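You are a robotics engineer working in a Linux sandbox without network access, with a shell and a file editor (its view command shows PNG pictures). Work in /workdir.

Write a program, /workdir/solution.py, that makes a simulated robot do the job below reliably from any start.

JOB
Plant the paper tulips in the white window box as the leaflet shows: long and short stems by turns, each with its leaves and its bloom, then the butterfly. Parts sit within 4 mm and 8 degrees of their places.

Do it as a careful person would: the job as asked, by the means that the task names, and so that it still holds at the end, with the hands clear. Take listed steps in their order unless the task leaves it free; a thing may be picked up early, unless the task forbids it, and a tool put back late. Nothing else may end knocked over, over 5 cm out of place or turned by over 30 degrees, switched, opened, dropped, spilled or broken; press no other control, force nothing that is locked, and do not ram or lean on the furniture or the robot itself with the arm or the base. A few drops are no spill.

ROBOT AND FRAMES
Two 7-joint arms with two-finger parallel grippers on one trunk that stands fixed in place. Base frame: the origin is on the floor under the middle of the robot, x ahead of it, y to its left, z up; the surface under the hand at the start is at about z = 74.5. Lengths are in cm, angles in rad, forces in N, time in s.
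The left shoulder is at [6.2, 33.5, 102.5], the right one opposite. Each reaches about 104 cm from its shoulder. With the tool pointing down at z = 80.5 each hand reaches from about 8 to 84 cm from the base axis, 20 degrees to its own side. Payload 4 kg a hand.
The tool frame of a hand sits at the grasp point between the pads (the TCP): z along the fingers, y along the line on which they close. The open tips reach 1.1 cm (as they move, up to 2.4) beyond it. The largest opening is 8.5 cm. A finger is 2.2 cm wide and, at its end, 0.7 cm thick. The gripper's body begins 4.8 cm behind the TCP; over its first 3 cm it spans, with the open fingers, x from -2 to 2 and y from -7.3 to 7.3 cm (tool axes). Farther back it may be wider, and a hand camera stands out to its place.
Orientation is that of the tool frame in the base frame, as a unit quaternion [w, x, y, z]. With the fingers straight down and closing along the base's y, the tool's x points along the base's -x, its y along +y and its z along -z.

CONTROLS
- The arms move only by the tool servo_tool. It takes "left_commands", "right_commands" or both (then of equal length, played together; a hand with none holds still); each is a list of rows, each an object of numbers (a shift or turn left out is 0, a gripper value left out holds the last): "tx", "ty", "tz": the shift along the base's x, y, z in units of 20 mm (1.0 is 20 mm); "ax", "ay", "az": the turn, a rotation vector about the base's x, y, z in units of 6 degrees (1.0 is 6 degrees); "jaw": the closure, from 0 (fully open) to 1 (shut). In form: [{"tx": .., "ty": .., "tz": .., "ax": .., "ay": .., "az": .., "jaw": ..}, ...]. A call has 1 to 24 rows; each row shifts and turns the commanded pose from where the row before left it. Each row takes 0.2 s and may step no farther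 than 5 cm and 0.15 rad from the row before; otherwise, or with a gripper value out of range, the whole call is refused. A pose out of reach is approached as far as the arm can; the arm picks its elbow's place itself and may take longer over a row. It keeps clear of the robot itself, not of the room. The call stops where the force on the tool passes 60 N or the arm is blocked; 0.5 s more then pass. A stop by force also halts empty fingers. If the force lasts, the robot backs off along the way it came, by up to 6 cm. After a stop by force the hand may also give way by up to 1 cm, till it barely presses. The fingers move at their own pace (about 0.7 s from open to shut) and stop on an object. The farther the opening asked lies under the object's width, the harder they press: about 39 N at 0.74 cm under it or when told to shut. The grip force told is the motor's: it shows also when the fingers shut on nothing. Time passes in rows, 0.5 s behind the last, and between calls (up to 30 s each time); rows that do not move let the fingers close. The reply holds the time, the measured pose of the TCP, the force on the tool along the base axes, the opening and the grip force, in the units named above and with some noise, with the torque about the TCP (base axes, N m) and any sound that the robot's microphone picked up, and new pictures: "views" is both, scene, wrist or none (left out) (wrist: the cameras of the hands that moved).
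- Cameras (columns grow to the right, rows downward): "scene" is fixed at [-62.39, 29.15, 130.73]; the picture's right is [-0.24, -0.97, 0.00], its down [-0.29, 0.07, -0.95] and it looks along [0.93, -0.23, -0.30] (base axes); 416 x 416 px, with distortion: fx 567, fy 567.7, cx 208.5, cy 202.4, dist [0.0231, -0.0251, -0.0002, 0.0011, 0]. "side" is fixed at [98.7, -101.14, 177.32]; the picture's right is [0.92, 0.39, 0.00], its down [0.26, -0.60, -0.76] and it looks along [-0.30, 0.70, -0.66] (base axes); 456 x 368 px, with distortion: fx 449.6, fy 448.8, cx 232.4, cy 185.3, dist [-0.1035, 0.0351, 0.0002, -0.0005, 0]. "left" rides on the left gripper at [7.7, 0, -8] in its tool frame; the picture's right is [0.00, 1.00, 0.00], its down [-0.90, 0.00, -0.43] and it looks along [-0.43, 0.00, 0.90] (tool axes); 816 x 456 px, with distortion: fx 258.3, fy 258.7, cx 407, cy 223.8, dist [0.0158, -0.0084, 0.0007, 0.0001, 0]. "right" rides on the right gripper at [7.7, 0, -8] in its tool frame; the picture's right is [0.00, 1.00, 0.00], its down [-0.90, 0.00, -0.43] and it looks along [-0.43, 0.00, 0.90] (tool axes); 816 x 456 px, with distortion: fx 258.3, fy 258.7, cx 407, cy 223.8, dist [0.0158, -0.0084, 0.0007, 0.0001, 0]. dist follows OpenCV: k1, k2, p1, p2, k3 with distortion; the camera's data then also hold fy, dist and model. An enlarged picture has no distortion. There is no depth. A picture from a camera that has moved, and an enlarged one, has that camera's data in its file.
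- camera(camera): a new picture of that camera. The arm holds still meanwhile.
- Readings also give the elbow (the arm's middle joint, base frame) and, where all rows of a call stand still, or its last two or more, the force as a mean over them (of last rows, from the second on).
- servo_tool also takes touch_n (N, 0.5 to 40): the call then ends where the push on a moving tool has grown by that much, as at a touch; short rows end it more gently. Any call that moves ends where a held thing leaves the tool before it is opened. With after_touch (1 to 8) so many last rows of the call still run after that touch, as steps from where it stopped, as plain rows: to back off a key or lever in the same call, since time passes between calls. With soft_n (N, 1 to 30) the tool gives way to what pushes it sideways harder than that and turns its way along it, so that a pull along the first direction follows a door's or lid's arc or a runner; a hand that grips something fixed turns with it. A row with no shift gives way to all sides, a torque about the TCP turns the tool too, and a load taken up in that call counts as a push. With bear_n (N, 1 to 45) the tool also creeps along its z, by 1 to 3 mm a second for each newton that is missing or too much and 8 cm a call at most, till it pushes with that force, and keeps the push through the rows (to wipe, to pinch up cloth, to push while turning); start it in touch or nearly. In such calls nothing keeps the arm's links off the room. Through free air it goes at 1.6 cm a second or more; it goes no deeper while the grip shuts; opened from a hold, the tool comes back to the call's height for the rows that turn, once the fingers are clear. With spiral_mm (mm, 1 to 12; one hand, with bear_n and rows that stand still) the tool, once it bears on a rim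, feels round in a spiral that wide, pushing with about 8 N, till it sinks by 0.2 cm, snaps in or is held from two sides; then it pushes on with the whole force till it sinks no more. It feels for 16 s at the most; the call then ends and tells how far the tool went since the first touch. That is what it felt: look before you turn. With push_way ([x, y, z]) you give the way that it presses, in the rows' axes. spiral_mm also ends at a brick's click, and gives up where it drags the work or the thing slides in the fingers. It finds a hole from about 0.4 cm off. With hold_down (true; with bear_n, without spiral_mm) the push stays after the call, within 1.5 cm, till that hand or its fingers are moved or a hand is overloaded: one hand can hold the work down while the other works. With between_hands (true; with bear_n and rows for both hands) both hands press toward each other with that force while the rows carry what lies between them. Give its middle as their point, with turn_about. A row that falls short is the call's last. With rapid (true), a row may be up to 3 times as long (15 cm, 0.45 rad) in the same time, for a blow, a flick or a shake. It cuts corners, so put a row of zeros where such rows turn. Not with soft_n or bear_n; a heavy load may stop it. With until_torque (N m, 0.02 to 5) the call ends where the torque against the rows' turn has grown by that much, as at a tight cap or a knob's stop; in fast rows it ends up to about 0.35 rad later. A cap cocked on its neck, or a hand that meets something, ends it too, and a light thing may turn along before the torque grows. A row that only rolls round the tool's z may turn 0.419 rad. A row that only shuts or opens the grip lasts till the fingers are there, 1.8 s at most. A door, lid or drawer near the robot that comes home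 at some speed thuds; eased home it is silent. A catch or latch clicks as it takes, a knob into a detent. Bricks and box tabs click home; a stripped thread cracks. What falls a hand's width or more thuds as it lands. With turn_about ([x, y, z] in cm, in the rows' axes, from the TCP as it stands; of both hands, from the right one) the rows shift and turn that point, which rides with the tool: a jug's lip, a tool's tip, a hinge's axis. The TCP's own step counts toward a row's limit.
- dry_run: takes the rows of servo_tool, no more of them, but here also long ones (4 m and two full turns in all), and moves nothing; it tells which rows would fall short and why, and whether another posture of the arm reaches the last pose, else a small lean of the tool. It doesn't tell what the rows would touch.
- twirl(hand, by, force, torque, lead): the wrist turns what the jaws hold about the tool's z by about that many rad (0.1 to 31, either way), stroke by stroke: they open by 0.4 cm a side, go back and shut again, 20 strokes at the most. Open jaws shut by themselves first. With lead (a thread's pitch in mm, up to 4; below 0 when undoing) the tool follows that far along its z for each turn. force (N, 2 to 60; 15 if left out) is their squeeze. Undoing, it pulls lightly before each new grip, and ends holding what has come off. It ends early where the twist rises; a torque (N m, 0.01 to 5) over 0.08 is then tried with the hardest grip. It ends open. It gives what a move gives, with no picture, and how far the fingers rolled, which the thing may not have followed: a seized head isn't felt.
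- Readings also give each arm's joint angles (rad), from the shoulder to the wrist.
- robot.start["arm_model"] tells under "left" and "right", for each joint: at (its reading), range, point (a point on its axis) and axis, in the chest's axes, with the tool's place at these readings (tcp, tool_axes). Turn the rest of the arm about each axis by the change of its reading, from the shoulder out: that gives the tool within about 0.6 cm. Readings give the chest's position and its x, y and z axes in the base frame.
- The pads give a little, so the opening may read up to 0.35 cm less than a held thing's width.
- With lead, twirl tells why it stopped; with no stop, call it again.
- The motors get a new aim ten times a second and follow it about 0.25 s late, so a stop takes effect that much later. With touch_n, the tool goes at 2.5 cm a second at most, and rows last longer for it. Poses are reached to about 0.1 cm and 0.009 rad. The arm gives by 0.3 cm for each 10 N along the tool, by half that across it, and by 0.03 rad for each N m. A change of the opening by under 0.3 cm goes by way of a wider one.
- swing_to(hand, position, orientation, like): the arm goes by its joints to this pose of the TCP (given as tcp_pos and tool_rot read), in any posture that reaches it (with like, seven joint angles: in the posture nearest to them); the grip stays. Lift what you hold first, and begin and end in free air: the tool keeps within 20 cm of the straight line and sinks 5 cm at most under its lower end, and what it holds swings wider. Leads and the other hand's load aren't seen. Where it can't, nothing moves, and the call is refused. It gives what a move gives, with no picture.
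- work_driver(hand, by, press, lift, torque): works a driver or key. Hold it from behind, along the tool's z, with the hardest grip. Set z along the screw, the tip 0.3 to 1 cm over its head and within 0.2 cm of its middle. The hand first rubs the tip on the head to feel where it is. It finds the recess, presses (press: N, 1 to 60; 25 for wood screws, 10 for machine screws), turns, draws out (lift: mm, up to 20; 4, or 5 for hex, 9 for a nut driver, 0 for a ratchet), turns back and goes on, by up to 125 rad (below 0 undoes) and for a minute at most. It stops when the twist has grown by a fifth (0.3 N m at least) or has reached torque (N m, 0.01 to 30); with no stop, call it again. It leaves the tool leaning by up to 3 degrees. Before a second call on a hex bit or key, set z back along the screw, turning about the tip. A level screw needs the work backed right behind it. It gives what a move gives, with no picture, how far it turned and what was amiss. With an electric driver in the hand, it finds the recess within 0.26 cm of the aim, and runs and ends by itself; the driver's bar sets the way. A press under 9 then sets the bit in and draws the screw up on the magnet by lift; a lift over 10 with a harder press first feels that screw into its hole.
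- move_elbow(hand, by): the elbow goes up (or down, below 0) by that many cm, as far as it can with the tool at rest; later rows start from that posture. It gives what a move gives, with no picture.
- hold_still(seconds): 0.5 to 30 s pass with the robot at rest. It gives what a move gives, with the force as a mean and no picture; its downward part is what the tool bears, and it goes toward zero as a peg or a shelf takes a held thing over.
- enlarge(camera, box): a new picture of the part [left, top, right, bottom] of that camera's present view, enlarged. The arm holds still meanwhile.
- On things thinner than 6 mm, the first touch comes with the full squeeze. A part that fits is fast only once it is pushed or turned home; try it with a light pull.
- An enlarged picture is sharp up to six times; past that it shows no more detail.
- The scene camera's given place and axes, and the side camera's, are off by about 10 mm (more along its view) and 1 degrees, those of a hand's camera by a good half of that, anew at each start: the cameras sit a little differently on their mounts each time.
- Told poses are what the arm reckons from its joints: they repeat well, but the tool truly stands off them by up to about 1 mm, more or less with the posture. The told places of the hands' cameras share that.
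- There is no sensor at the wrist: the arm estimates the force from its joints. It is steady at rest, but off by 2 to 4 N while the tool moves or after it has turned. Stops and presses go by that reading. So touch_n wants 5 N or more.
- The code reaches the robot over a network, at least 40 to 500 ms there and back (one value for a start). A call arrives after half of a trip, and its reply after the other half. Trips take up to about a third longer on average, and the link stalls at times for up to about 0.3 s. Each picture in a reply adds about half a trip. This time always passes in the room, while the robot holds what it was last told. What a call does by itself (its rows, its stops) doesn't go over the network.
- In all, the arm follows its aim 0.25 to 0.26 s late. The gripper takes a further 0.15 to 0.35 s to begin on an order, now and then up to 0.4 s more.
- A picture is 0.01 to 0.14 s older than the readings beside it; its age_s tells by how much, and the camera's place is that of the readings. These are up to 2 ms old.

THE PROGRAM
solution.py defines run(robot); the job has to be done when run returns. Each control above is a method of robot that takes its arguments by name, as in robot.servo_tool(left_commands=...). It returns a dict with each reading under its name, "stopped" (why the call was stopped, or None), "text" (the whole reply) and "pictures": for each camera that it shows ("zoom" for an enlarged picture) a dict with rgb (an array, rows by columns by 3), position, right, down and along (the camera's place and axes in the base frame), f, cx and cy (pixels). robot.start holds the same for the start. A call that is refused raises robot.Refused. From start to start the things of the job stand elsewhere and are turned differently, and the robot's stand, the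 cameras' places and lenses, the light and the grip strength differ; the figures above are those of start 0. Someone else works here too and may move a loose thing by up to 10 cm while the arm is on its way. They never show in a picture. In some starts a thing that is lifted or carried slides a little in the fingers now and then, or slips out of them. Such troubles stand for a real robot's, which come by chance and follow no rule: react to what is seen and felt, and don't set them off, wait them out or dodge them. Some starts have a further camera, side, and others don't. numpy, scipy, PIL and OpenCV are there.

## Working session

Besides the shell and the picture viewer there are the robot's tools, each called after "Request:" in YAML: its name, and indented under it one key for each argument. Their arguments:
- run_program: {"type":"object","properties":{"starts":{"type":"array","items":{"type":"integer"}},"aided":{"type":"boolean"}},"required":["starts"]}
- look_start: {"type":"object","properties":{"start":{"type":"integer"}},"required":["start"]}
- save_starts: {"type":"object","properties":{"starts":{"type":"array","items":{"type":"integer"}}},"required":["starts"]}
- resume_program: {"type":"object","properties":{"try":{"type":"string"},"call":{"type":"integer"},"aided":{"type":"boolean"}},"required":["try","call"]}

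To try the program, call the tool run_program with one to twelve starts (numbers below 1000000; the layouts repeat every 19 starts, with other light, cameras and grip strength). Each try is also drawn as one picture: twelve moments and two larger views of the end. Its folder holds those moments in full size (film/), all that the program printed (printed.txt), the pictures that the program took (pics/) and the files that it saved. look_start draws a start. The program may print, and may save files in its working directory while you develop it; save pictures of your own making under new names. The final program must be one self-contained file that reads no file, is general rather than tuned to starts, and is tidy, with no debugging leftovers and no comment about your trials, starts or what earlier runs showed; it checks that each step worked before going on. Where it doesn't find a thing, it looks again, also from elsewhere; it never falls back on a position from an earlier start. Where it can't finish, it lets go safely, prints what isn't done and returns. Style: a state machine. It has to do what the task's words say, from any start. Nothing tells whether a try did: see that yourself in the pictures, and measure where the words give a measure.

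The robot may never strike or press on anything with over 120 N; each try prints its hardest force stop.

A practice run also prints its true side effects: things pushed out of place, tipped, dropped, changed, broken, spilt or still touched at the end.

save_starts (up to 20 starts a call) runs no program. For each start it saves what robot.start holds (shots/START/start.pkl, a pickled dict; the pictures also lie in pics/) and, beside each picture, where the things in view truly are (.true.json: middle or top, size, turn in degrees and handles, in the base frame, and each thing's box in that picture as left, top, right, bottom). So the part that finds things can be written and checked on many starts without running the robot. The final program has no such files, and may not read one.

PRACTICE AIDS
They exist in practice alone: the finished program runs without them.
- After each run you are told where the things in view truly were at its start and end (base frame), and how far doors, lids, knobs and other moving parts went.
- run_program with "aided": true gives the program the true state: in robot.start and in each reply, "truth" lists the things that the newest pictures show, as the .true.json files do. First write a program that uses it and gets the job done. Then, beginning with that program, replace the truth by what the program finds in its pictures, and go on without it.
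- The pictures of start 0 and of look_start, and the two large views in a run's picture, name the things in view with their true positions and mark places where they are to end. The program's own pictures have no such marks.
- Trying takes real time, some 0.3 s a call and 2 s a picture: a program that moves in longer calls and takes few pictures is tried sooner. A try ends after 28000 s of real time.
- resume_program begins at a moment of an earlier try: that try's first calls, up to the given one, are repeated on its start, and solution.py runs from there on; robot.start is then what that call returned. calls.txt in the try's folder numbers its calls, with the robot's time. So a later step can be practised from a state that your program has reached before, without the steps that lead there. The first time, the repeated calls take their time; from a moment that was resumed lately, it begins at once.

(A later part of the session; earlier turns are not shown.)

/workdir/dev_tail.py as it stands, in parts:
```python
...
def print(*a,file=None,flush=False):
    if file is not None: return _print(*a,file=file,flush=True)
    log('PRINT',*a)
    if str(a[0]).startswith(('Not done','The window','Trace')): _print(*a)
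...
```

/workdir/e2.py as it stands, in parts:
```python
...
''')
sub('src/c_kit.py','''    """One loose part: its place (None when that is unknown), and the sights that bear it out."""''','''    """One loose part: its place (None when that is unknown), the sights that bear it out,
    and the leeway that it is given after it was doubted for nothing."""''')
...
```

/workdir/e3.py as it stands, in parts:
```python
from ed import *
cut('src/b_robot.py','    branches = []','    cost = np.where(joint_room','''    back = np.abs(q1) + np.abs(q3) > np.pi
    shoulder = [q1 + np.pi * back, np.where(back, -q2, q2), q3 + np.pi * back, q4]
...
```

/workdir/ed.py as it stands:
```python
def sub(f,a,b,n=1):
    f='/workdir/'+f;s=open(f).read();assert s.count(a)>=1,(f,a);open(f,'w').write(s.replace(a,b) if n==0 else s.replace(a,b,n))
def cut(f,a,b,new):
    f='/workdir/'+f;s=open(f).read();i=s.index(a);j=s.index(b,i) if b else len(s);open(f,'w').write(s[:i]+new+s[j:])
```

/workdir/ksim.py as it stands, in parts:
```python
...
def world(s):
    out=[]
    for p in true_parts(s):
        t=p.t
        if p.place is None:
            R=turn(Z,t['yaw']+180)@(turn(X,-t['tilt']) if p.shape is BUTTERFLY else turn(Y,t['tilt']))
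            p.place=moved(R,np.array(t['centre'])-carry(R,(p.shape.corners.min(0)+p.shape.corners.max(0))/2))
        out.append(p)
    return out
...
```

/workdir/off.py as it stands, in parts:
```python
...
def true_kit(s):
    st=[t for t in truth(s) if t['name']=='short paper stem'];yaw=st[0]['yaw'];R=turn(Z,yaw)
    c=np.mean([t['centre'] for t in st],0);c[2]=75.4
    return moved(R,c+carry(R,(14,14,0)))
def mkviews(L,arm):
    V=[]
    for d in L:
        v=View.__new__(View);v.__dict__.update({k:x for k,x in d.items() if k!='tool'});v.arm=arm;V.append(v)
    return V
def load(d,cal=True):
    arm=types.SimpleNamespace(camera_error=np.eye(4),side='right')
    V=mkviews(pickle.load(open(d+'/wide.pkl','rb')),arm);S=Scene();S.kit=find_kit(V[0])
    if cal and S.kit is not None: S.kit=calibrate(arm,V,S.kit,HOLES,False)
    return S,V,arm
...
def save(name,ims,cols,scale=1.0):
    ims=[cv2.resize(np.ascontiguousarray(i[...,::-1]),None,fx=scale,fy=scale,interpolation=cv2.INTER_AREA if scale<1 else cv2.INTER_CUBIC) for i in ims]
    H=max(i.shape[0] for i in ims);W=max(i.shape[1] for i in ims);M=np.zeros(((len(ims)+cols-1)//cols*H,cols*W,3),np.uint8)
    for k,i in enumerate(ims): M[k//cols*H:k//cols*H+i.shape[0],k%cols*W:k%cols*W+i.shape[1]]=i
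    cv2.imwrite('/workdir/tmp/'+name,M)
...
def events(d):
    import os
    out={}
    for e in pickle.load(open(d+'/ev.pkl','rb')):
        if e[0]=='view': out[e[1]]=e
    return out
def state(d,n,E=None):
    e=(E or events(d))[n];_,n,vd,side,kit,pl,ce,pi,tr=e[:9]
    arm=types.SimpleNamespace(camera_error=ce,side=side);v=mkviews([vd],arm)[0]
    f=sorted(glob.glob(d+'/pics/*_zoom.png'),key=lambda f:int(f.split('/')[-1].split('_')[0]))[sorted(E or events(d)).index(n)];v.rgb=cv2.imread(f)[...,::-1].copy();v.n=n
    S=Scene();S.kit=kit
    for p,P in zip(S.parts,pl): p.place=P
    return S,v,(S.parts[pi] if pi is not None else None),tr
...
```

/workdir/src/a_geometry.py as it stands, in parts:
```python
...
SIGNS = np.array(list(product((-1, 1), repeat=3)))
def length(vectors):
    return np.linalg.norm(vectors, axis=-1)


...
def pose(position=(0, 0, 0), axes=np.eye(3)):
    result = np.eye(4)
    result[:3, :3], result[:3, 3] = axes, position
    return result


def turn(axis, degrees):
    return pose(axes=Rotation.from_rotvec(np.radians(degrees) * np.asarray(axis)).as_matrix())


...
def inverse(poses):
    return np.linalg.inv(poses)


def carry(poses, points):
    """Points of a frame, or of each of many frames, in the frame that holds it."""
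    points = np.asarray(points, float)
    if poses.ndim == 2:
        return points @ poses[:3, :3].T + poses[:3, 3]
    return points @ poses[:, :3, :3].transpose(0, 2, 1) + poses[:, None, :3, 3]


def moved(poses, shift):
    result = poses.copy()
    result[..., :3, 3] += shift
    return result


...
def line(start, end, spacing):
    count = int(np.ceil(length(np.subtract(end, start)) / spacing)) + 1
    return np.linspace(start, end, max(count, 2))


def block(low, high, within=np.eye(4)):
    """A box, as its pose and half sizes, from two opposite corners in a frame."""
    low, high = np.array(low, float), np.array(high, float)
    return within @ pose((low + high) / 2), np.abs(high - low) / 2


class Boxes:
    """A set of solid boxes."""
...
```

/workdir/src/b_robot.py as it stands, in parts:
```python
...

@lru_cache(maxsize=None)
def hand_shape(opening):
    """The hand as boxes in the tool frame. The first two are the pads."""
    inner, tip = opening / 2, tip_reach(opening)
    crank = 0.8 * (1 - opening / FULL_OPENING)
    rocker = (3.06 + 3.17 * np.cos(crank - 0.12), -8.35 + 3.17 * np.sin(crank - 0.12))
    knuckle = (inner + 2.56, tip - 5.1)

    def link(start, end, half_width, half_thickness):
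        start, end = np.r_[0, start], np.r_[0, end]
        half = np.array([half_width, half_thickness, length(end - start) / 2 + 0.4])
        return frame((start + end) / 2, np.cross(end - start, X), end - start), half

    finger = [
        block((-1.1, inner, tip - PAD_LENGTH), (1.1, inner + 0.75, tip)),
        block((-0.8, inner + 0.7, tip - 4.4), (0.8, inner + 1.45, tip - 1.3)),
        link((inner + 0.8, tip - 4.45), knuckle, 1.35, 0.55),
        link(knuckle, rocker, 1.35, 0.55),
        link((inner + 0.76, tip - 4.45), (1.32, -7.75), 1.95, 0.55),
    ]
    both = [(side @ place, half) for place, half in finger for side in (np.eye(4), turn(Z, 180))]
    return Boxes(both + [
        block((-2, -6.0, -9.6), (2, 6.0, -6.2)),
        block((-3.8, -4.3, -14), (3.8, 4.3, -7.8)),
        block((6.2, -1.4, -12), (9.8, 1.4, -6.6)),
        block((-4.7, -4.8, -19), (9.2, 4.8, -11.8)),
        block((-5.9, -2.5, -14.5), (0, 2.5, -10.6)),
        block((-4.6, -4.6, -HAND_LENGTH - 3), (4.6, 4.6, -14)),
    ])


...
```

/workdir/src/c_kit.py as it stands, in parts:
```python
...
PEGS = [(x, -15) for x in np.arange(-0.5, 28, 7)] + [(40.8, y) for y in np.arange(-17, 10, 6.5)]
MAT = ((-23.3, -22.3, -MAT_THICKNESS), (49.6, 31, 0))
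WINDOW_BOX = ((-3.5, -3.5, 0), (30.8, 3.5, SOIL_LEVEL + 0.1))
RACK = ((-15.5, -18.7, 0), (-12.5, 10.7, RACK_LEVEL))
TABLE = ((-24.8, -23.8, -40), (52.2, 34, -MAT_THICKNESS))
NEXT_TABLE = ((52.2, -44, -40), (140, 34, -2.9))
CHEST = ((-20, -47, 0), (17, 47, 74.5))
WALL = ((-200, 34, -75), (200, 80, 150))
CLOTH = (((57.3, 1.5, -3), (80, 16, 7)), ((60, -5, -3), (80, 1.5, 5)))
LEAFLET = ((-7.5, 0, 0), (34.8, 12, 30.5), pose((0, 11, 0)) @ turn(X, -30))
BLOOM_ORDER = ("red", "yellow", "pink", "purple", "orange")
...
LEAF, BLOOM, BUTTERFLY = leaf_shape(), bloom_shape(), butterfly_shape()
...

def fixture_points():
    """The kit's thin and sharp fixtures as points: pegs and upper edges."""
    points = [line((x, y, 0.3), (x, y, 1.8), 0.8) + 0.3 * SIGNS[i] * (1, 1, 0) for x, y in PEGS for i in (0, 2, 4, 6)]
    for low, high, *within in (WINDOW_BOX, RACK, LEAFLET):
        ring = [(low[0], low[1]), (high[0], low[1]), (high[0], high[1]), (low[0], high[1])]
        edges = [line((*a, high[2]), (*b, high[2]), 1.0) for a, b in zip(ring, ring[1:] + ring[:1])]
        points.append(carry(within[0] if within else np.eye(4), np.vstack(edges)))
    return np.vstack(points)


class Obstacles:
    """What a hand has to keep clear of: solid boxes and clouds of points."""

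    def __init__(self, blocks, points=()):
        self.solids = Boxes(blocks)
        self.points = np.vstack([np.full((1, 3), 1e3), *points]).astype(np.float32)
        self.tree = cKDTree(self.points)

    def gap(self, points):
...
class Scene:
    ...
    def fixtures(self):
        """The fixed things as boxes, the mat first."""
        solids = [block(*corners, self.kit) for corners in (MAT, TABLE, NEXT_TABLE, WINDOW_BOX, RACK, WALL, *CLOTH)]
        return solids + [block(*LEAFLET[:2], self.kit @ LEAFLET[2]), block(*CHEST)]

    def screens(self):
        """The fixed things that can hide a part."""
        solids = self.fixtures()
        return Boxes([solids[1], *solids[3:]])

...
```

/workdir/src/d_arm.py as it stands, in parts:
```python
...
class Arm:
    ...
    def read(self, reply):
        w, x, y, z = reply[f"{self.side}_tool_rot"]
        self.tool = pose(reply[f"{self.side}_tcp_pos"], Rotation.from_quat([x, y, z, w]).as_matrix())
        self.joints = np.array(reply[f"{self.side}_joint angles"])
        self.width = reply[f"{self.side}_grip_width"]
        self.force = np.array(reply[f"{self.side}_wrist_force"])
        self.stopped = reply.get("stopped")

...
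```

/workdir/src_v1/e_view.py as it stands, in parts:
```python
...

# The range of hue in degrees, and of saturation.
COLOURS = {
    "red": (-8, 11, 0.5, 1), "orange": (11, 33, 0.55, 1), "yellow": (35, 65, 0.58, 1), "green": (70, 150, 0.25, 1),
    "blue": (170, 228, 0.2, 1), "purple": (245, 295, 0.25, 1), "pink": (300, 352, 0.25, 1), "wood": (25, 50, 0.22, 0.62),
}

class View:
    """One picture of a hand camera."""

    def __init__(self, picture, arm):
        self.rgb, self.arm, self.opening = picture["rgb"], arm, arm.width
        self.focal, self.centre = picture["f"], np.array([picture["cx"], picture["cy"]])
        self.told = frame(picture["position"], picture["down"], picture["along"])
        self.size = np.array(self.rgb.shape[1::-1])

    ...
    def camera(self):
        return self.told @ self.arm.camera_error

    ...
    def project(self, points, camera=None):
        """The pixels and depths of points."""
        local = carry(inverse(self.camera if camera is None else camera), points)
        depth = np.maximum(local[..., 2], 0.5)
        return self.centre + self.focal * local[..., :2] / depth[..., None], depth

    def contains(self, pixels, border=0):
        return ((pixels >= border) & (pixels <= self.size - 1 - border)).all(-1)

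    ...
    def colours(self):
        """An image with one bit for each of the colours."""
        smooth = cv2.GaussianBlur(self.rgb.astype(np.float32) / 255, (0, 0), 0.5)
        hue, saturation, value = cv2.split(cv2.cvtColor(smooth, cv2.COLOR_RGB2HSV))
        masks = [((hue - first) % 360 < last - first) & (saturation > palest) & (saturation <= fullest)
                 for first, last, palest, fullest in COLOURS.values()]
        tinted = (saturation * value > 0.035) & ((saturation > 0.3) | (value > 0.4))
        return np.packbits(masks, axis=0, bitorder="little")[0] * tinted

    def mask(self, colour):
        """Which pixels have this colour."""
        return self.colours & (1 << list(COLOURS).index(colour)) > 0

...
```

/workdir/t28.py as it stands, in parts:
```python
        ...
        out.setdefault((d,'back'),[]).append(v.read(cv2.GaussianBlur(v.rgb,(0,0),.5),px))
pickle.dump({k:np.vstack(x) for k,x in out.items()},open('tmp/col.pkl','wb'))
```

View /workdir/tmp/a.png

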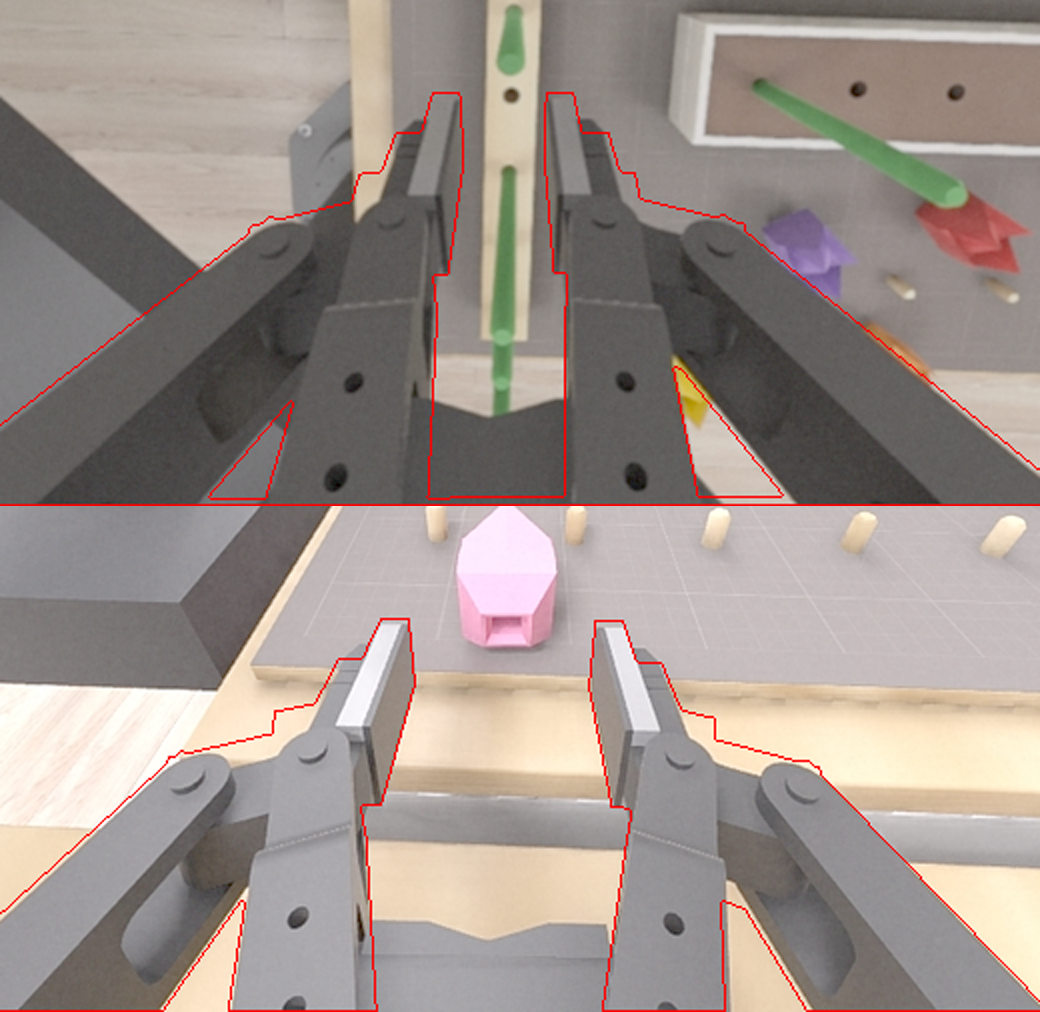

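```bash
cd /workdir; python - <<'E'
from ed import *
sub('src/b_robot.py',"        block((-2, -6.0, -9.6), (2, 6.0, -6.2)),","        block((-2, -2.4, -7), (2, 2.4, -4.6)),\n        block((-2, -6.0, -9.6), (2, 6.0, -6.2)),")
E
cat > t29.py <<'E'
exec(open('off.py').read())
C=pickle.load(open('tmp/col.pkl','rb'))
import types
def masks(px):
    v=View.__new__(View);v.rgb=np.repeat(px[:,None],5,1).repeat(5,0);return {c:v.mask(c)[2::5,2] for c in COLOURS}
cols=[c for c in COLOURS if c!='wood']
print('recall'.ljust(12),*[c[:6].rjust(6) for c in cols],' | back %')
for d in sorted({k[0] for k in C}):
    b=masks(C[d,'back'])
    print(d[5:].ljust(12),*['%6.2f'%masks(C[d,c])[c].mean() if (d,c) in C else '     -' for c in cols],' |',*['%4.1f'%(100*b[c].mean()) for c in COLOURS],np.median(C[d,'back'],0))
if len(sys.argv)>1:
    im=np.zeros((2*400,1440,3),np.uint8)+40
    for c,col in (('back',(110,110,110)),('green',(0,255,0)),('red',(255,0,0)),('orange',(255,140,0)),('yellow',(255,255,0)),('blue',(0,200,255)),('purple',(140,60,255)),('pink',(255,120,200))):
        px=np.vstack([x for k,x in C.items() if k[1]==c]);h,s,v=cv2.cvtColor(px[None].astype(np.float32)/255,cv2.COLOR_RGB2HSV)[0].T
        x=(((h+30)%360)*4).astype(int).clip(0,1439);ok=(s*v>.035)
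        br=v>.9
        im[(399-s*399).astype(int)[ok&~br],x[ok&~br]]=col;im[(799-s*399).astype(int)[ok&br],x[ok&br]]=col
    for c,(a,b,lo,hi) in COLOURS.items():
        for o in (0,400): cv2.rectangle(im,(int((a+30)%360*4),int(o+399-hi*399)),(int((a+30)%360*4+(b-a)*4),int(o+399-lo*399)),(255,255,255),1)
    save('a.png',[im],1)
E
OMP_NUM_THREADS=1 python t29.py 1
```

```text
recall          red orange yellow  green   blue purple   pink  | back %
013_start0     0.99   1.00   1.00   0.88   0.91   1.00   1.00  |  0.0  0.1  0.0  0.0  0.0  0.0  0.1 18.0 [99. 88. 81.]
013_start1        -      -      -   0.92      -      -      -  |  0.0  0.0  0.0  0.7  0.0  0.0  0.0 39.3 [104. 104.  93.]
013_start10    0.97   0.98   0.99   0.89   0.84   0.93   0.99  |  0.0  0.1  0.2  0.2  0.0  0.0  0.0 11.6 [108.  97.  92.]
013_start13    1.00   1.00   1.00   0.90      -   1.00   1.00  |  0.0  0.0  0.0  0.3  0.0  0.0  0.0 10.9 [104.  88.  79.]
013_start2     0.96   0.99   0.99   0.89   0.87   0.98   1.00  |  0.0  0.1  0.0  0.1  0.0  0.0  0.0 16.2 [114.  98.  90.]
013_start3     0.96   0.99   0.98   0.83   0.95   1.00   0.94  |  0.0  0.0  0.1  0.1  0.0  0.0  0.0 12.6 [114. 105. 100.]
013_start5     1.00   1.00   1.00   0.86   0.95   0.97   1.00  |  0.0  0.0  0.0  0.0  0.0  0.0  0.0  9.6 [94. 87. 87.]
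013_start6     1.00   1.00   1.00   0.93   0.90   1.00   1.00  |  0.0  0.0  0.0  0.1  0.0  0.0  0.0 12.0 [100.  93.  89.]
013_start7     0.98   1.00   1.00   0.88   0.94   1.00   1.00  |  0.0  0.0  0.1  0.0  0.0  0.0  0.0 13.0 [94. 84. 81.]
013_start8     0.94   1.00   0.97   0.83   0.91   1.00   1.00  |  0.0  0.1  0.1  0.1  0.0  0.0  0.2 15.3 [101.  92.  88.]
014_start0     0.98   0.99   0.97   0.93   0.87   0.97   0.96  |  0.0  0.1  0.1  0.1  0.0  0.0  0.0 18.7 [98. 88. 81.]
014_start11    1.00   0.94   0.91   0.92   0.97   1.00   1.00  |  0.0  0.0  0.1  0.0  0.0  0.0  0.0 10.0 [121. 115. 113.]
014_start14    0.99   0.94   0.96   0.92   0.90   0.95   0.88  |  0.0  0.1  0.1  0.0  0.0  0.0  0.1  6.3 [148. 135. 133.]
014_start15    0.98   0.96   0.98   0.89   0.77   1.00   0.99  |  0.0  0.1  0.1  0.1  0.0  0.0  0.0 13.9 [104.  95.  87.]
014_start16    1.00   1.00   1.00   0.87   0.84   1.00   0.98  |  0.0  0.1  0.0  0.0  0.0  0.1  0.0 14.6 [112.  99.  93.]
014_start4     0.93   0.99   0.98   0.88   0.86   0.99   0.99  |  0.0  0.1  0.0  0.0  0.0  0.0  0.0 12.5 [83. 73. 68.]
```

View /workdir/tmp/a.png

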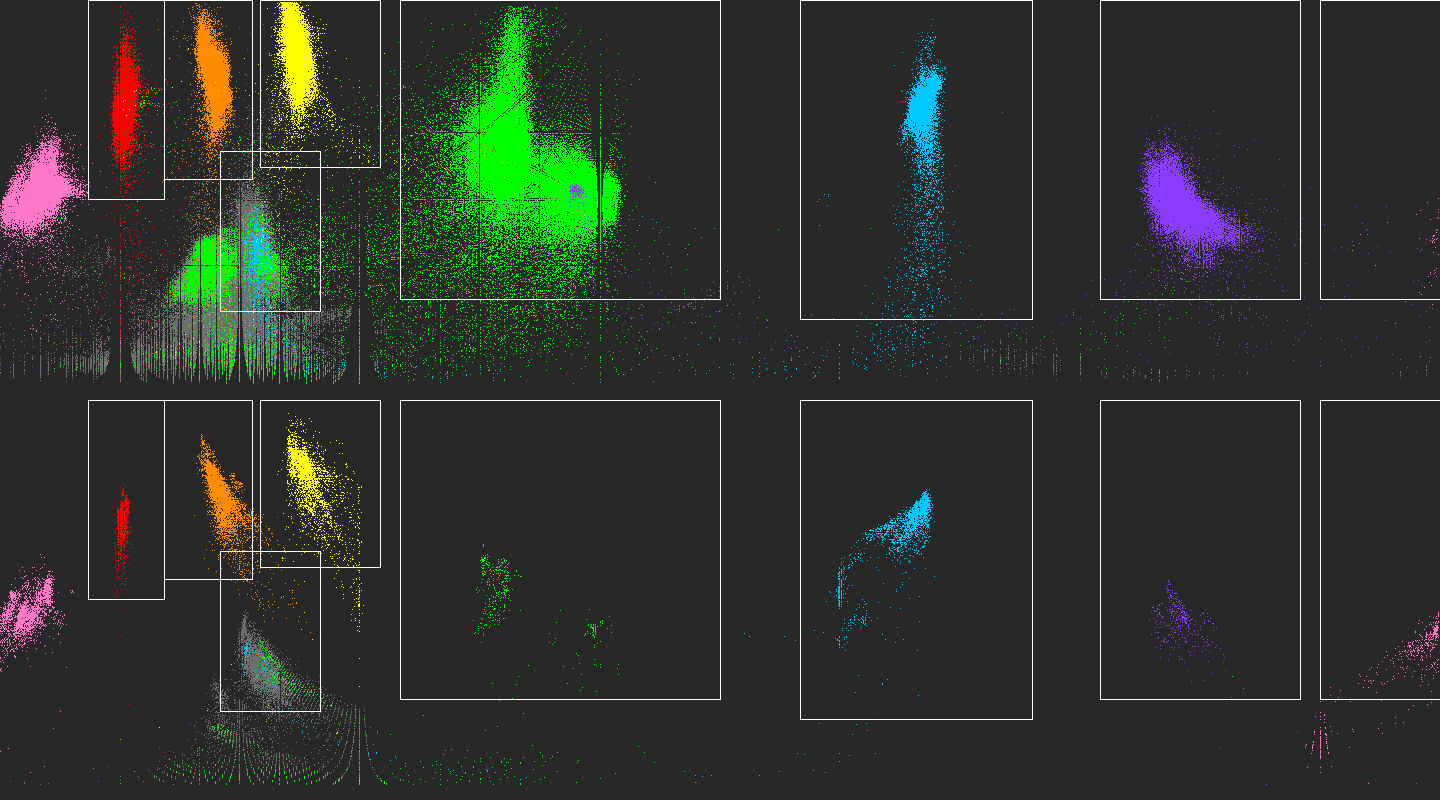

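```bash
cd /workdir; python - <<'E'
from ed import *
cut('src/e_view.py','# The range of hue in degrees','class View:','''# The ranges of hue in degrees and of saturation: in plain light, and where the picture glares.
COLOURS = {
    "red": ((-8, 11, 0.5, 1), (-6, 11, 0.42, 1)),
    "orange": ((11, 33, 0.55, 1), (11, 42, 0.48, 1)),
    "yellow": ((35, 65, 0.58, 1), (42, 65, 0.38, 1)),
    "green": ((70, 150, 0.25, 1), (70, 150, 0.2, 1)),
    "blue": ((170, 228, 0.2, 1), (170, 228, 0.15, 1)),
    "purple": ((245, 295, 0.25, 1), (245, 293, 0.15, 1)),
    "pink": ((300, 352, 0.22, 1), (293, 350, 0.09, 1)),
    "wood": ((25, 50, 0.22, 0.62), (25, 62, 0.15, 0.5)),
}


''')
cut('src/e_view.py','        masks = [((hue - first)','        tinted','''        def within(first, last, palest, fullest):
            return ((hue - first) % 360 < last - first) & (saturation > palest) & (saturation <= fullest)

        masks = [np.where(value > 0.955, within(*glaring), within(*plain)) for plain, glaring in COLOURS.values()]
''')
sub('src/e_view.py','''cv2.COLOR_RGB2HSV))
        def''','''cv2.COLOR_RGB2HSV))

        def''')
E
OMP_NUM_THREADS=1 python t29.py | tail -7
cat > t30.py <<'E'
exec(open('off.py').read())
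L=pose((0,11,0))@turn(X,-30)
def wire(im,v,kit,low,high,W=np.eye(4),col=(255,0,0)):
    P,h=block(low,high,kit@W);c=carry(P,SIGNS*h)
    for i,j in combinations(range(8),2):
        if np.abs(SIGNS[i]-SIGNS[j]).sum()==2:
            q,d=v.project(line(c[i],c[j],.5));q=q[d>3]
            for a in q*2+.5: cv2.circle(im,tuple(np.round(a).astype(int).tolist()),1,col,-1)
ims=[]
for d in ('runs/014_start4','runs/014_start15'):
    E=events(d);sc=[]
    for n,e in E.items():
        if e[4] is None or n<36 or e[2]['focal']>270: continue
        eye=carry(inverse(e[4]),e[2]['told'][:3,3]);v=mkviews([e[2]],types.SimpleNamespace(camera_error=e[6]))[0]
        for k,tg in enumerate(((-7.3,18,2),(34.6,18,2))):
            q,dep=v.project(carry(e[4],tg))
            if v.contains(q,60) and dep>5: sc.append((k,(eye[0]-tg[0])*(2*k-1)/length(eye-tg)-length(eye-tg)/100,n,q))
    for k in (0,1):
        for _,s,n,q in sorted([x for x in sc if x[0]==k],key=lambda x:-x[1])[:1 if k==0 or 1 else 2]:
            S,v,p,tr=state(d,n,E);im=cv2.resize(v.rgb,None,fx=2,fy=2,interpolation=cv2.INTER_CUBIC);print(d,n,carry(inverse(S.kit),v.eye))
            wire(im,v,S.kit,(-7.3,0,0),(34.6,.6,30.5),L);wire(im,v,S.kit,(-7.3,11,0),(34.6,27,.4),col=(0,0,255))
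            x,y=np.clip((2*q).astype(int),(320,250),(1632-320,912-250));ims.append(im[y-250:y+250,x-320:x+320])
save('a.png',ims,2)
E
OMP_NUM_THREADS=1 python t30.py
```

```text
013_start8     0.94   1.00   0.97   0.83   0.91   1.00   1.00  |  0.0  0.1  0.1  0.1  0.0  0.0  0.2 15.3 [101.  92.  88.]
014_start0     0.98   0.99   0.97   0.93   0.87   0.97   0.96  |  0.0  0.1  0.1  0.1  0.0  0.0  0.0 18.7 [98. 88. 81.]
014_start11    1.00   0.95   0.91   0.92   0.97   1.00   1.00  |  0.0  0.0  0.1  0.0  0.0  0.0  0.0 10.4 [121. 115. 113.]
014_start14    0.99   0.99   0.97   0.92   0.90   0.95   0.99  |  0.0  0.1  0.1  0.0  0.0  0.0  0.1  8.4 [148. 135. 133.]
014_start15    0.98   0.96   0.98   0.89   0.77   1.00   1.00  |  0.0  0.1  0.1  0.1  0.0  0.0  0.0 13.9 [104.  95.  87.]
014_start16    1.00   1.00   1.00   0.87   0.84   1.00   0.98  |  0.0  0.1  0.0  0.0  0.0  0.1  0.0 14.7 [112.  99.  93.]
014_start4     0.93   0.99   0.98   0.88   0.86   0.99   1.00  |  0.0  0.1  0.0  0.0  0.0  0.0  0.0 12.6 [83. 73. 68.]
runs/014_start4 591 [-23.09   9.71  12.53]
runs/014_start4 349 [43.72  3.06 18.69]
runs/014_start15 452 [-31.03   7.08  35.46]
runs/014_start15 184 [38.76  2.55 19.82]
```

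View /workdir/tmp/a.png

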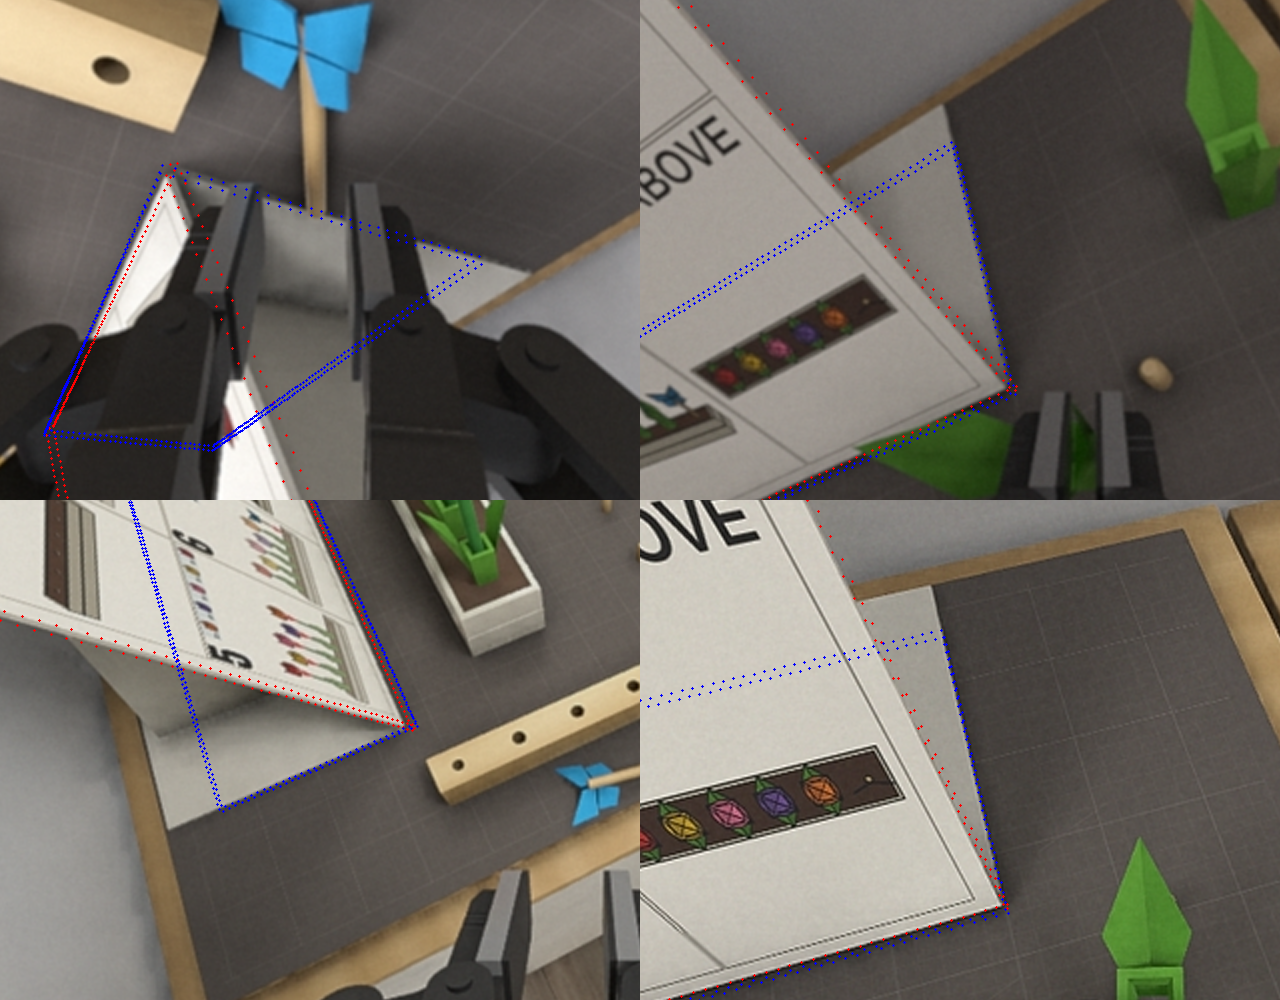

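```bash
cd /workdir; cat > t31.py <<'E'
exec(open('off.py').read())
def pts(d,n,tg,L):
    S,v,p,tr=state(d,n);q,_=v.project(carry(S.kit,tg));x,y=np.clip((2*q).astype(int),(320,250),(1632-320,912-250))
    for name,(a,b),plane in L:
        px=(np.array([[x-320+a,y-250+b]])-.5)/2;e=carry(inverse(S.kit),v.eye);r=S.kit[:3,:3].T@v.camera[:3,:3]@np.r_[(px[0]-v.centre)/v.focal,1]
        nrm,off=plane;nrm=np.array(nrm);print(n,name,e+r*(off-e@nrm)/(r@nrm))
z=lambda h:((0,0,1),h);x=lambda h:((1,0,0),h);sheet=((0,.866,-.5),11*.866)
pts('runs/014_start4',349,(34.6,18,2),[('corner',(370,388),z(.2)),('far',(304,105),z(.2)),('edge',(28,0),sheet),('edge',(28,0),x(34.35)),('mid',(185,170),sheet),('front',(0,545),z(.2))])
pts('runs/014_start15',184,(34.6,18,2),[('corner',(364,405),z(.2)),('far',(293,87),z(.2)),('edge',(163,0),sheet),('edge',(163,0),x(34.35)),('front',(0,496),z(.2))])
pts('runs/014_start15',452,(-7.3,18,2),[('corner',(410,225),z(.2)),('far',(169,329),z(.2)),('edge',(0,105),sheet),('edge',(0,105),x(-7.1)),('strut',(157,237),z(.2)),('strut2',(265,195),z(.2)),('strutup',(66,140),x(0)),('strutup',(66,140),x(3))])
pts('runs/014_start4',591,(-7.3,18,2),[('corner',(167,178),z(.2)),('far',(530,272),z(.2)),('strut',(262,300),z(.2)),('strut2',(345,315),z(.2))])
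E
OMP_NUM_THREADS=1 python t31.py; python - <<'E'
import json,glob
for s in (4,12,9,13,8,10):
    T={}
    for f in glob.glob(f'/workdir/shots/{s}/pics/*.true.json'):
        J=json.load(open(f))
        for t in J['things']: T[(t['name'],tuple(t['centre']))]=t
    for t in T.values():
        if 'leaf' in t['name'] and t['tilt']>5 or 'butter' in t['name']: print(s,{k:v for k,v in t.items() if k!='box'})
print(J.keys())
E
```

```text
349 corner [34.53 11.3   0.2 ]
349 far [34.6  30.44  0.2 ]
349 edge [34.52 19.22 14.24]
349 edge [34.35 19.52 14.16]
349 mid [34.74 16.65  9.79]
349 front [ 9.79 11.84  0.2 ]
184 corner [34.56 11.3   0.2 ]
184 far [34.65 30.33  0.2 ]
184 edge [34.52 17.75 11.7 ]
184 edge [34.35 18.37 11.37]
184 front [19.48 11.78  0.2 ]
452 corner [-7.13 11.44  0.2 ]
452 far [-7.   30.89  0.2 ]
452 edge [-7.04 22.12 19.26]
452 edge [-7.1  22.08 19.3 ]
452 strut [ 1.31 30.05  0.2 ]
452 strut2 [ 1.1 21.2  0.2]
452 strutup [-0.   26.19 11.44]
452 strutup [ 3.   28.04  9.12]
591 corner [-6.84 11.35  0.2 ]
591 far [-7.48 30.2   0.2 ]
591 strut [ 1.43 18.82  0.2 ]
591 strut2 [ 1.15 23.95  0.2 ]
4 {'name': 'blue butterfly pick', 'centre': [63.8, 20.5, 76.0], 'size': [5.0, 1.7, 11.8], 'yaw': -124.0, 'tilt': 87, 'foot_top_z': [74.8, 77.1]}
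12 {'name': 'blue butterfly pick', 'centre': [53.0, 10.5, 75.9], 'size': [5.0, 1.7, 11.8], 'yaw': -125.0, 'tilt': 85, 'foot_top_z': [74.5, 77.3]}
9 {'name': 'paper leaf pair', 'centre': [93.4, -50.5, 74.5], 'size': [2.6, 7.0, 7.0], 'yaw': 133.0, 'tilt': 106, 'foot_top_z': [72.3, 76.7]}
9 {'name': 'blue butterfly pick', 'centre': [54.3, 18.5, 75.6], 'size': [5.0, 1.7, 11.8], 'yaw': 153.0, 'tilt': 88, 'foot_top_z': [74.0, 77.2]}
13 {'name': 'paper leaf pair', 'centre': [91.9, -51.6, 74.5], 'size': [2.6, 7.0, 7.0], 'yaw': -44.0, 'tilt': 108, 'foot_top_z': [72.2, 76.8]}
13 {'name': 'blue butterfly pick', 'centre': [51.2, 5.6, 78.1], 'size': [5.0, 1.7, 11.8], 'yaw': -149.0, 'tilt': 90, 'foot_top_z': [76.9, 79.4]}
8 {'name': 'paper leaf pair', 'centre': [86.3, -64.5, 74.5], 'size': [2.6, 7.0, 7.0], 'yaw': 138.0, 'tilt': 107, 'foot_top_z': [72.2, 76.8]}
8 {'name': 'blue butterfly pick', 'centre': [47.5, -28.6, 75.7], 'size': [5.0, 1.7, 11.8], 'yaw': 144.0, 'tilt': 79, 'foot_top_z': [73.7, 77.6]}
10 {'name': 'paper leaf pair', 'centre': [41.6, -56.6, 74.5], 'size': [2.6, 7.0, 7.0], 'yaw': -87.0, 'tilt': 108, 'foot_top_z': [72.2, 76.8]}
10 {'name': 'blue butterfly pick', 'centre': [40.9, 5.5, 75.9], 'size': [5.0, 1.7, 11.8], 'yaw': -87.0, 'tilt': 85, 'foot_top_z': [74.5, 77.3]}
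dict_keys(['time_s', 'things'])
```

```bash
cd /workdir; python - <<'E'
from ed import *
sub('src/c_kit.py','LEAFLET = ((-7.5, 0, 0), (34.8, 12, 30.5), pose((0, 11, 0)) @ turn(X, -30))','''LEAFLET_FOOT = ((-7.2, 11.2, 0), (34.6, 30.8, 0.25))
LEAFLET_LEAN = pose((0, 11, 0)) @ turn(X, -30)
LEAFLET = (((-7.2, 0, 0), (34.6, 0.7, 30.5)), ((1.0, 0, 0), (26.4, 12, 30.5)))''')
cut('src/c_kit.py','def fixture_points():','class Obstacles:','''@lru_cache(maxsize=None)
def fixture_points():
    """The kit's thin and sharp fixtures as points: pegs, upper edges, and the leaflet's free sides."""
    points = [line((x, y, 0.3), (x, y, 1.8), 0.8) + 0.3 * SIGNS[i] * (1, 1, 0) for x, y in PEGS for i in (0, 2, 4, 6)]
    for low, high in (WINDOW_BOX, RACK):
        ring = [(low[0], low[1]), (high[0], low[1]), (high[0], high[1]), (low[0], high[1])]
        points += [line((*a, high[2]), (*b, high[2]), 1.0) for a, b in zip(ring, ring[1:] + ring[:1])]
    (left, _, _), (right, thickness, top) = LEAFLET[0]
    sheet = [line((left, 0, top), (right, 0, top), 1.5)]
    sheet += [line((x, thickness / 2, 0), (x, thickness / 2, top), 0.6) for x in (left, right)]
    sheet += [line((x, 0, 0), (x, 0, top), 2.0) for inset in (1.5, 3.5, 6) for x in (left + inset, right - inset)]
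    return np.vstack([*points, carry(LEAFLET_LEAN, np.vstack(sheet))])


''')
sub('src/c_kit.py','''        solids = [block(*corners, self.kit) for corners in (MAT, TABLE, NEXT_TABLE, WINDOW_BOX, RACK, WALL, *CLOTH)]
        return solids + [block(*LEAFLET[:2], self.kit @ LEAFLET[2]), block(*CHEST)]''','''        level = (MAT, LEAFLET_FOOT, NEXT_TABLE, TABLE, WINDOW_BOX, RACK, WALL, *CLOTH)
        solids = [block(*corners, self.kit) for corners in level]
        return solids + [block(*corners, self.kit @ LEAFLET_LEAN) for corners in LEAFLET] + [block(*CHEST)]''')
sub('src/c_kit.py','''        solids = self.fixtures()
        return Boxes([solids[1], *solids[3:]])''','''        return Boxes(self.fixtures()[3:])''')
sub('src/c_kit.py','"""The fixed things as boxes, the mat first."""','"""The fixed things as boxes, the low ones first."""')
sub('ksim.py','''            p.place=moved(R''','''            if p.shape is LEAF and R[:3,2]@true_kit(s)[:3,0]<0: R=turn(Z,180)@R
            p.place=moved(R''')
E
cat t25.py; grep -n "fixtures()" src/*.py
```

```text
exec(open('ksim.py').read().split("if __name__")[0])
for n in (8,9,10,13,12):
    S=Scene();S.kit=true_kit(n);R=Fake(n);J=Job(R)
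    p=[q for q in world(n) if q.shape is LEAF and (q.place[2,2]<.9 or n==12 and carry(inverse(S.kit),q.place[:3,3])[1]>18)][0]
    S.parts=[p]+[Part(t.name,t.shape,'green',S.kit@t.place) for t in TASKS[:9]]
    ob=S.obstacles(but=[p]);st=Station.at(p.place,LEAF,ob);G=grips_for(LEAF)
    tools=(p.place@LEAF.symmetries@np.array([g.hold for g in G])[:,None]);L=inverse(S.kit)@p.place
    print('L',n,'at',L[:3,3],'axis',L[:3,2],'base',p.place[:3,3],'rise',st.rise,len(G),'lowest',(p.points[:,2]-75.4).min())
    rows=[]
    for g,TT in zip(G,tools):
        for T in TT:
            if T[2,2]>.2: continue
            gap=ob.hand_gap(np.array([T,backed(T,2.7),backed(T,5.5)]),g.opening).min()
            sp=[length(backed(moved(T,r*Z),HAND_LENGTH)[:3,3]-SHOULDERS[h]) for h in SHOULDERS for r in (0,)]
            z=S.kit[:3,:3].T@T[:3,2]
            rows.append((max(min(sp)-73,0)+max(.25-gap,0)*3,gap,sp,g.width,g.cost,np.degrees(np.arccos(-z[2])),np.degrees(np.arctan2(z[1],z[0]))))
    rows.sort(key=lambda r:r[0])
    for r in rows[:7]: print('   gap %.2f span %s w %.1f c %.1f tilt %d az %d'%(r[1],np.array(r[2]).round(1),*r[3:]))
src/c_kit.py:237:        return Boxes(self.fixtures()[3:])
src/c_kit.py:242:        solids = self.fixtures()
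src/g_fit.py:202:        self.screens, self.solids = scene.screens(), Boxes(scene.fixtures())
src/g_fit.py:308:    in_the_open = Boxes(scene.fixtures()).gap(carry(best.place, part.shape.middle)) > 0
src/i_watch.py:79:    return points[Boxes(scene.fixtures()).gap(points) > 0]
```

```bash
cd /workdir; grep -n -A26 "^def grips_for" src_v1/h_plan.py | tail -12; grep -n "leaf pair" runs/013_start{8,10,13}/log.txt | grep -v "cost [01]\." | cut -c1-170 | head -20; OMP_NUM_THREADS=1 python t25.py
```

```text
54-                    for tilt in (0, 15, 30, 42, 55, 68, 80, 90) for heading in (0, -13, 13, -26, 26)]
55-        blade = frame((0, 2.3, 5.1), (0, 0.93, -0.365), (0, -0.365, -0.93))
56-        options += [(blade @ turn(Y, swing), 1.0, 0.7, 1.5) for swing in range(-90, 91, 15)]
57-        options += [(blade @ turn(Y, sign * swing), rod_depth(swing, 0.85), 0.7, 2)
58-                    for sign in (-1, 1) for swing in (45, 60, 75, 90)]
59-        options += [(leaning((0, 0, 1.3), tilt), 0.6, 2.05, 1, False) for tilt in range(90, 181, 15)]
60-        for tilt, (height, width) in product((105, 120, 135, 142, 150, 158), ((1.7, 2.65), (2.5, 3.3))):
61-            depth = rod_depth(tilt, 0.5)
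62-            options.append((leaning((0, 0, height + depth / np.cos(np.radians(tilt))), tilt, 90), depth, width, 2, False))
63-    return [grip for option in options for grip in pinches(shape, *option)]
64-
65-
runs/013_start8/log.txt:61:155 315s choose leaf pair [45.  16.3  2.9] cost 2.3 right w 2.55 tilt 55 az 44 
runs/013_start8/log.txt:78:193 365s choose leaf pair [47.  -0.7  2.9] cost 6.2 right w 0.7 tilt 62 az 31 cpu 45
runs/013_start8/log.txt:96:235 468s choose leaf pair [23.6  6.7  2.8] cost 6.3 right w 0.7 tilt 21 az -1 cpu 45
runs/013_start8/log.txt:115:276 565s choose leaf pair [ 54.4 -18.9  -0.5] cost 16.0 right w 3.3 tilt 28 az 2 cpu 22
runs/013_start8/log.txt:118:278 598s grasp SETBACK the fingers did not close on the leaf pair
runs/013_start8/log.txt:119:284 600s choose -> inspect [('leaf pair', array([ 54.4, -18.8,  -0.8]))] 
runs/013_start8/log.txt:121:291 611s choose leaf pair [ 55.4 -18.7  -1.3] cost 16.1 right w 3.3 tilt 38 az 8 cpu 23
runs/013_start8/log.txt:123:293 643s grasp SETBACK the fingers did not close on the leaf pair
runs/013_start8/log.txt:124:299 646s choose -> inspect [('leaf pair', array([ 55.4, -18.7,  -1.3]))] 
runs/013_start8/log.txt:126:306 654s choose leaf pair [ 56.1 -18.6  -1.2] cost 16.1 right w 3.3 tilt 37 az 7 cpu 25
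runs/013_start8/log.txt:128:308 687s grasp SETBACK the fingers did not close on the leaf pair
runs/013_start8/log.txt:129:313 690s choose -> inspect [('leaf pair', array([ 56.2, -18.6,  -1.3]))] 
runs/013_start8/log.txt:131:320 703s choose leaf pair [ 56.7 -18.4  -1.2] cost 16.1 right w 3.3 tilt 37 az 9 cpu 27
runs/013_start8/log.txt:133:322 738s grasp SETBACK the fingers did not close on the leaf pair
runs/013_start8/log.txt:134:327 741s choose -> inspect [('leaf pair', array([ 56.7, -18.4,  -1.2]))] 
runs/013_start8/log.txt:136:334 752s choose leaf pair [ 57.2 -18.3  -1.3] cost 16.1 right w 3.3 tilt 37 az 7 cpu 28
runs/013_start8/log.txt:139:336 792s grasp SETBACK the fingers did not close on the leaf pair
runs/013_start8/log.txt:140:343 795s choose -> inspect [('leaf pair', array([ 57.2, -18.3,  -1.3]))] 
runs/013_start8/log.txt:142:350 805s choose leaf pair [ 58.5 -18.3  -1.3] cost 16.1 right w 3.3 tilt 38 az 10 cpu 28
runs/013_start8/log.txt:145:352 845s grasp SETBACK the leaf pair did not come up freely
L 8 at [ 51.78 -19.02   0.12] axis [ 0.95  0.05 -0.29] base [ 83.81 -62.26  75.52] rise 1.5 168 lowest -2.415101868144106
   gap 1.86 span [ 72.6 115.4] w 0.7 c 3.0 tilt 29 az 34
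   gap 2.48 span [ 72.6 115.4] w 0.7 c 3.0 tilt 29 az 34
   gap 1.66 span [ 73.1 115.8] w 0.7 c 3.5 tilt 29 az 34
   gap 2.51 span [ 73.1 115.8] w 0.7 c 3.5 tilt 29 az 34
   gap 2.56 span [ 77.6 113.4] w 0.7 c 3.0 tilt 29 az -28
   gap 1.68 span [ 77.6 113.4] w 0.7 c 3.0 tilt 29 az -28
   gap 2.65 span [ 77.9 113.8] w 0.7 c 3.5 tilt 29 az -28
L 9 at [51.86 -8.79  0.06] axis [ 0.96 -0.03 -0.28] base [ 91.11 -48.04  75.46] rise 1.5 168 lowest -2.405982945629617
   gap 1.51 span [ 75.2 107.9] w 0.7 c 3.0 tilt 30 az 28
   gap 2.55 span [ 75.2 107.9] w 0.7 c 3.0 tilt 30 az 28
   gap 1.38 span [ 75.7 108.4] w 0.7 c 3.5 tilt 30 az 28
   gap 2.62 span [ 75.7 108.4] w 0.7 c 3.5 tilt 30 az 28
   gap 2.68 span [ 82.6 115.4] w 0.7 c 2.5 tilt 16 az 39
   gap 2.68 span [ 82.6 115.4] w 0.7 c 2.5 tilt 16 az 39
   gap 2.20 span [ 83.1 115.8] w 0.7 c 3.0 tilt 16 az 39
L 10 at [51.78 -2.77  0.18] axis [ 0.95  0.05 -0.31] base [ 41.43 -53.28  75.58] rise 10.0 168 lowest -2.4237592759524063
   gap 0.61 span [37.3 91.2] w 0.7 c 2.5 tilt 14 az 49
   gap 0.61 span [37.3 91.2] w 0.7 c 2.5 tilt 14 az 49
   gap 0.92 span [31.3 83.3] w 0.7 c 3.0 tilt 28 az 35
   gap 0.92 span [31.3 83.3] w 0.7 c 3.0 tilt 28 az 35
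   gap 0.35 span [42.8 87.8] w 0.7 c 3.0 tilt 28 az -29
   gap 0.35 span [42.8 87.8] w 0.7 c 3.0 tilt 28 az -29
   gap 0.16 span [37.7 91.7] w 0.7 c 3.0 tilt 14 az 49
L 13 at [ 51.61 -10.81   0.18] axis [ 0.95  0.02 -0.31] base [ 89.51 -49.29  75.58] rise 1.5 168 lowest -2.4237592759524063
   gap 1.85 span [ 74.6 109.1] w 0.7 c 3.0 tilt 28 az 33
   gap 2.48 span [ 74.6 109.1] w 0.7 c 3.0 tilt 28 az 33
   gap 1.71 span [ 75.1 109.5] w 0.7 c 3.5 tilt 28 az 33
   gap 2.53 span [ 75.1 109.5] w 0.7 c 3.5 tilt 28 az 33
   gap 2.51 span [ 82.  108.9] w 0.7 c 3.0 tilt 28 az -31
   gap 1.85 span [ 82.  108.9] w 0.7 c 3.0 tilt 28 az -31
   gap 2.57 span [ 82.2 109.4] w 0.7 c 3.5 tilt 28 az -31
L 12 at [37.3  18.77  0.  ] axis [0. 0. 1.] base [100.3   3.   75.4] rise 1.5 168 lowest 0.0
   gap -0.88 span [72.1 87.5] w 2.5 c 0.5 tilt 80 az 84
   gap -1.08 span [72.4 86.9] w 2.5 c 0.3 tilt 68 az 84
   gap -1.08 span [72.4 86.9] w 2.5 c 0.3 tilt 68 az 84
   gap -1.05 span [73.1 77.1] w 2.5 c 3.3 tilt 55 az 58
   gap -1.08 span [73.1 77.1] w 2.5 c 3.3 tilt 55 az 58
   gap -1.07 span [73.2 88.6] w 2.5 c 0.7 tilt 89 az 84
   gap -1.15 span [70.3 80.6] w 2.5 c 1.9 tilt 68 az 72
```

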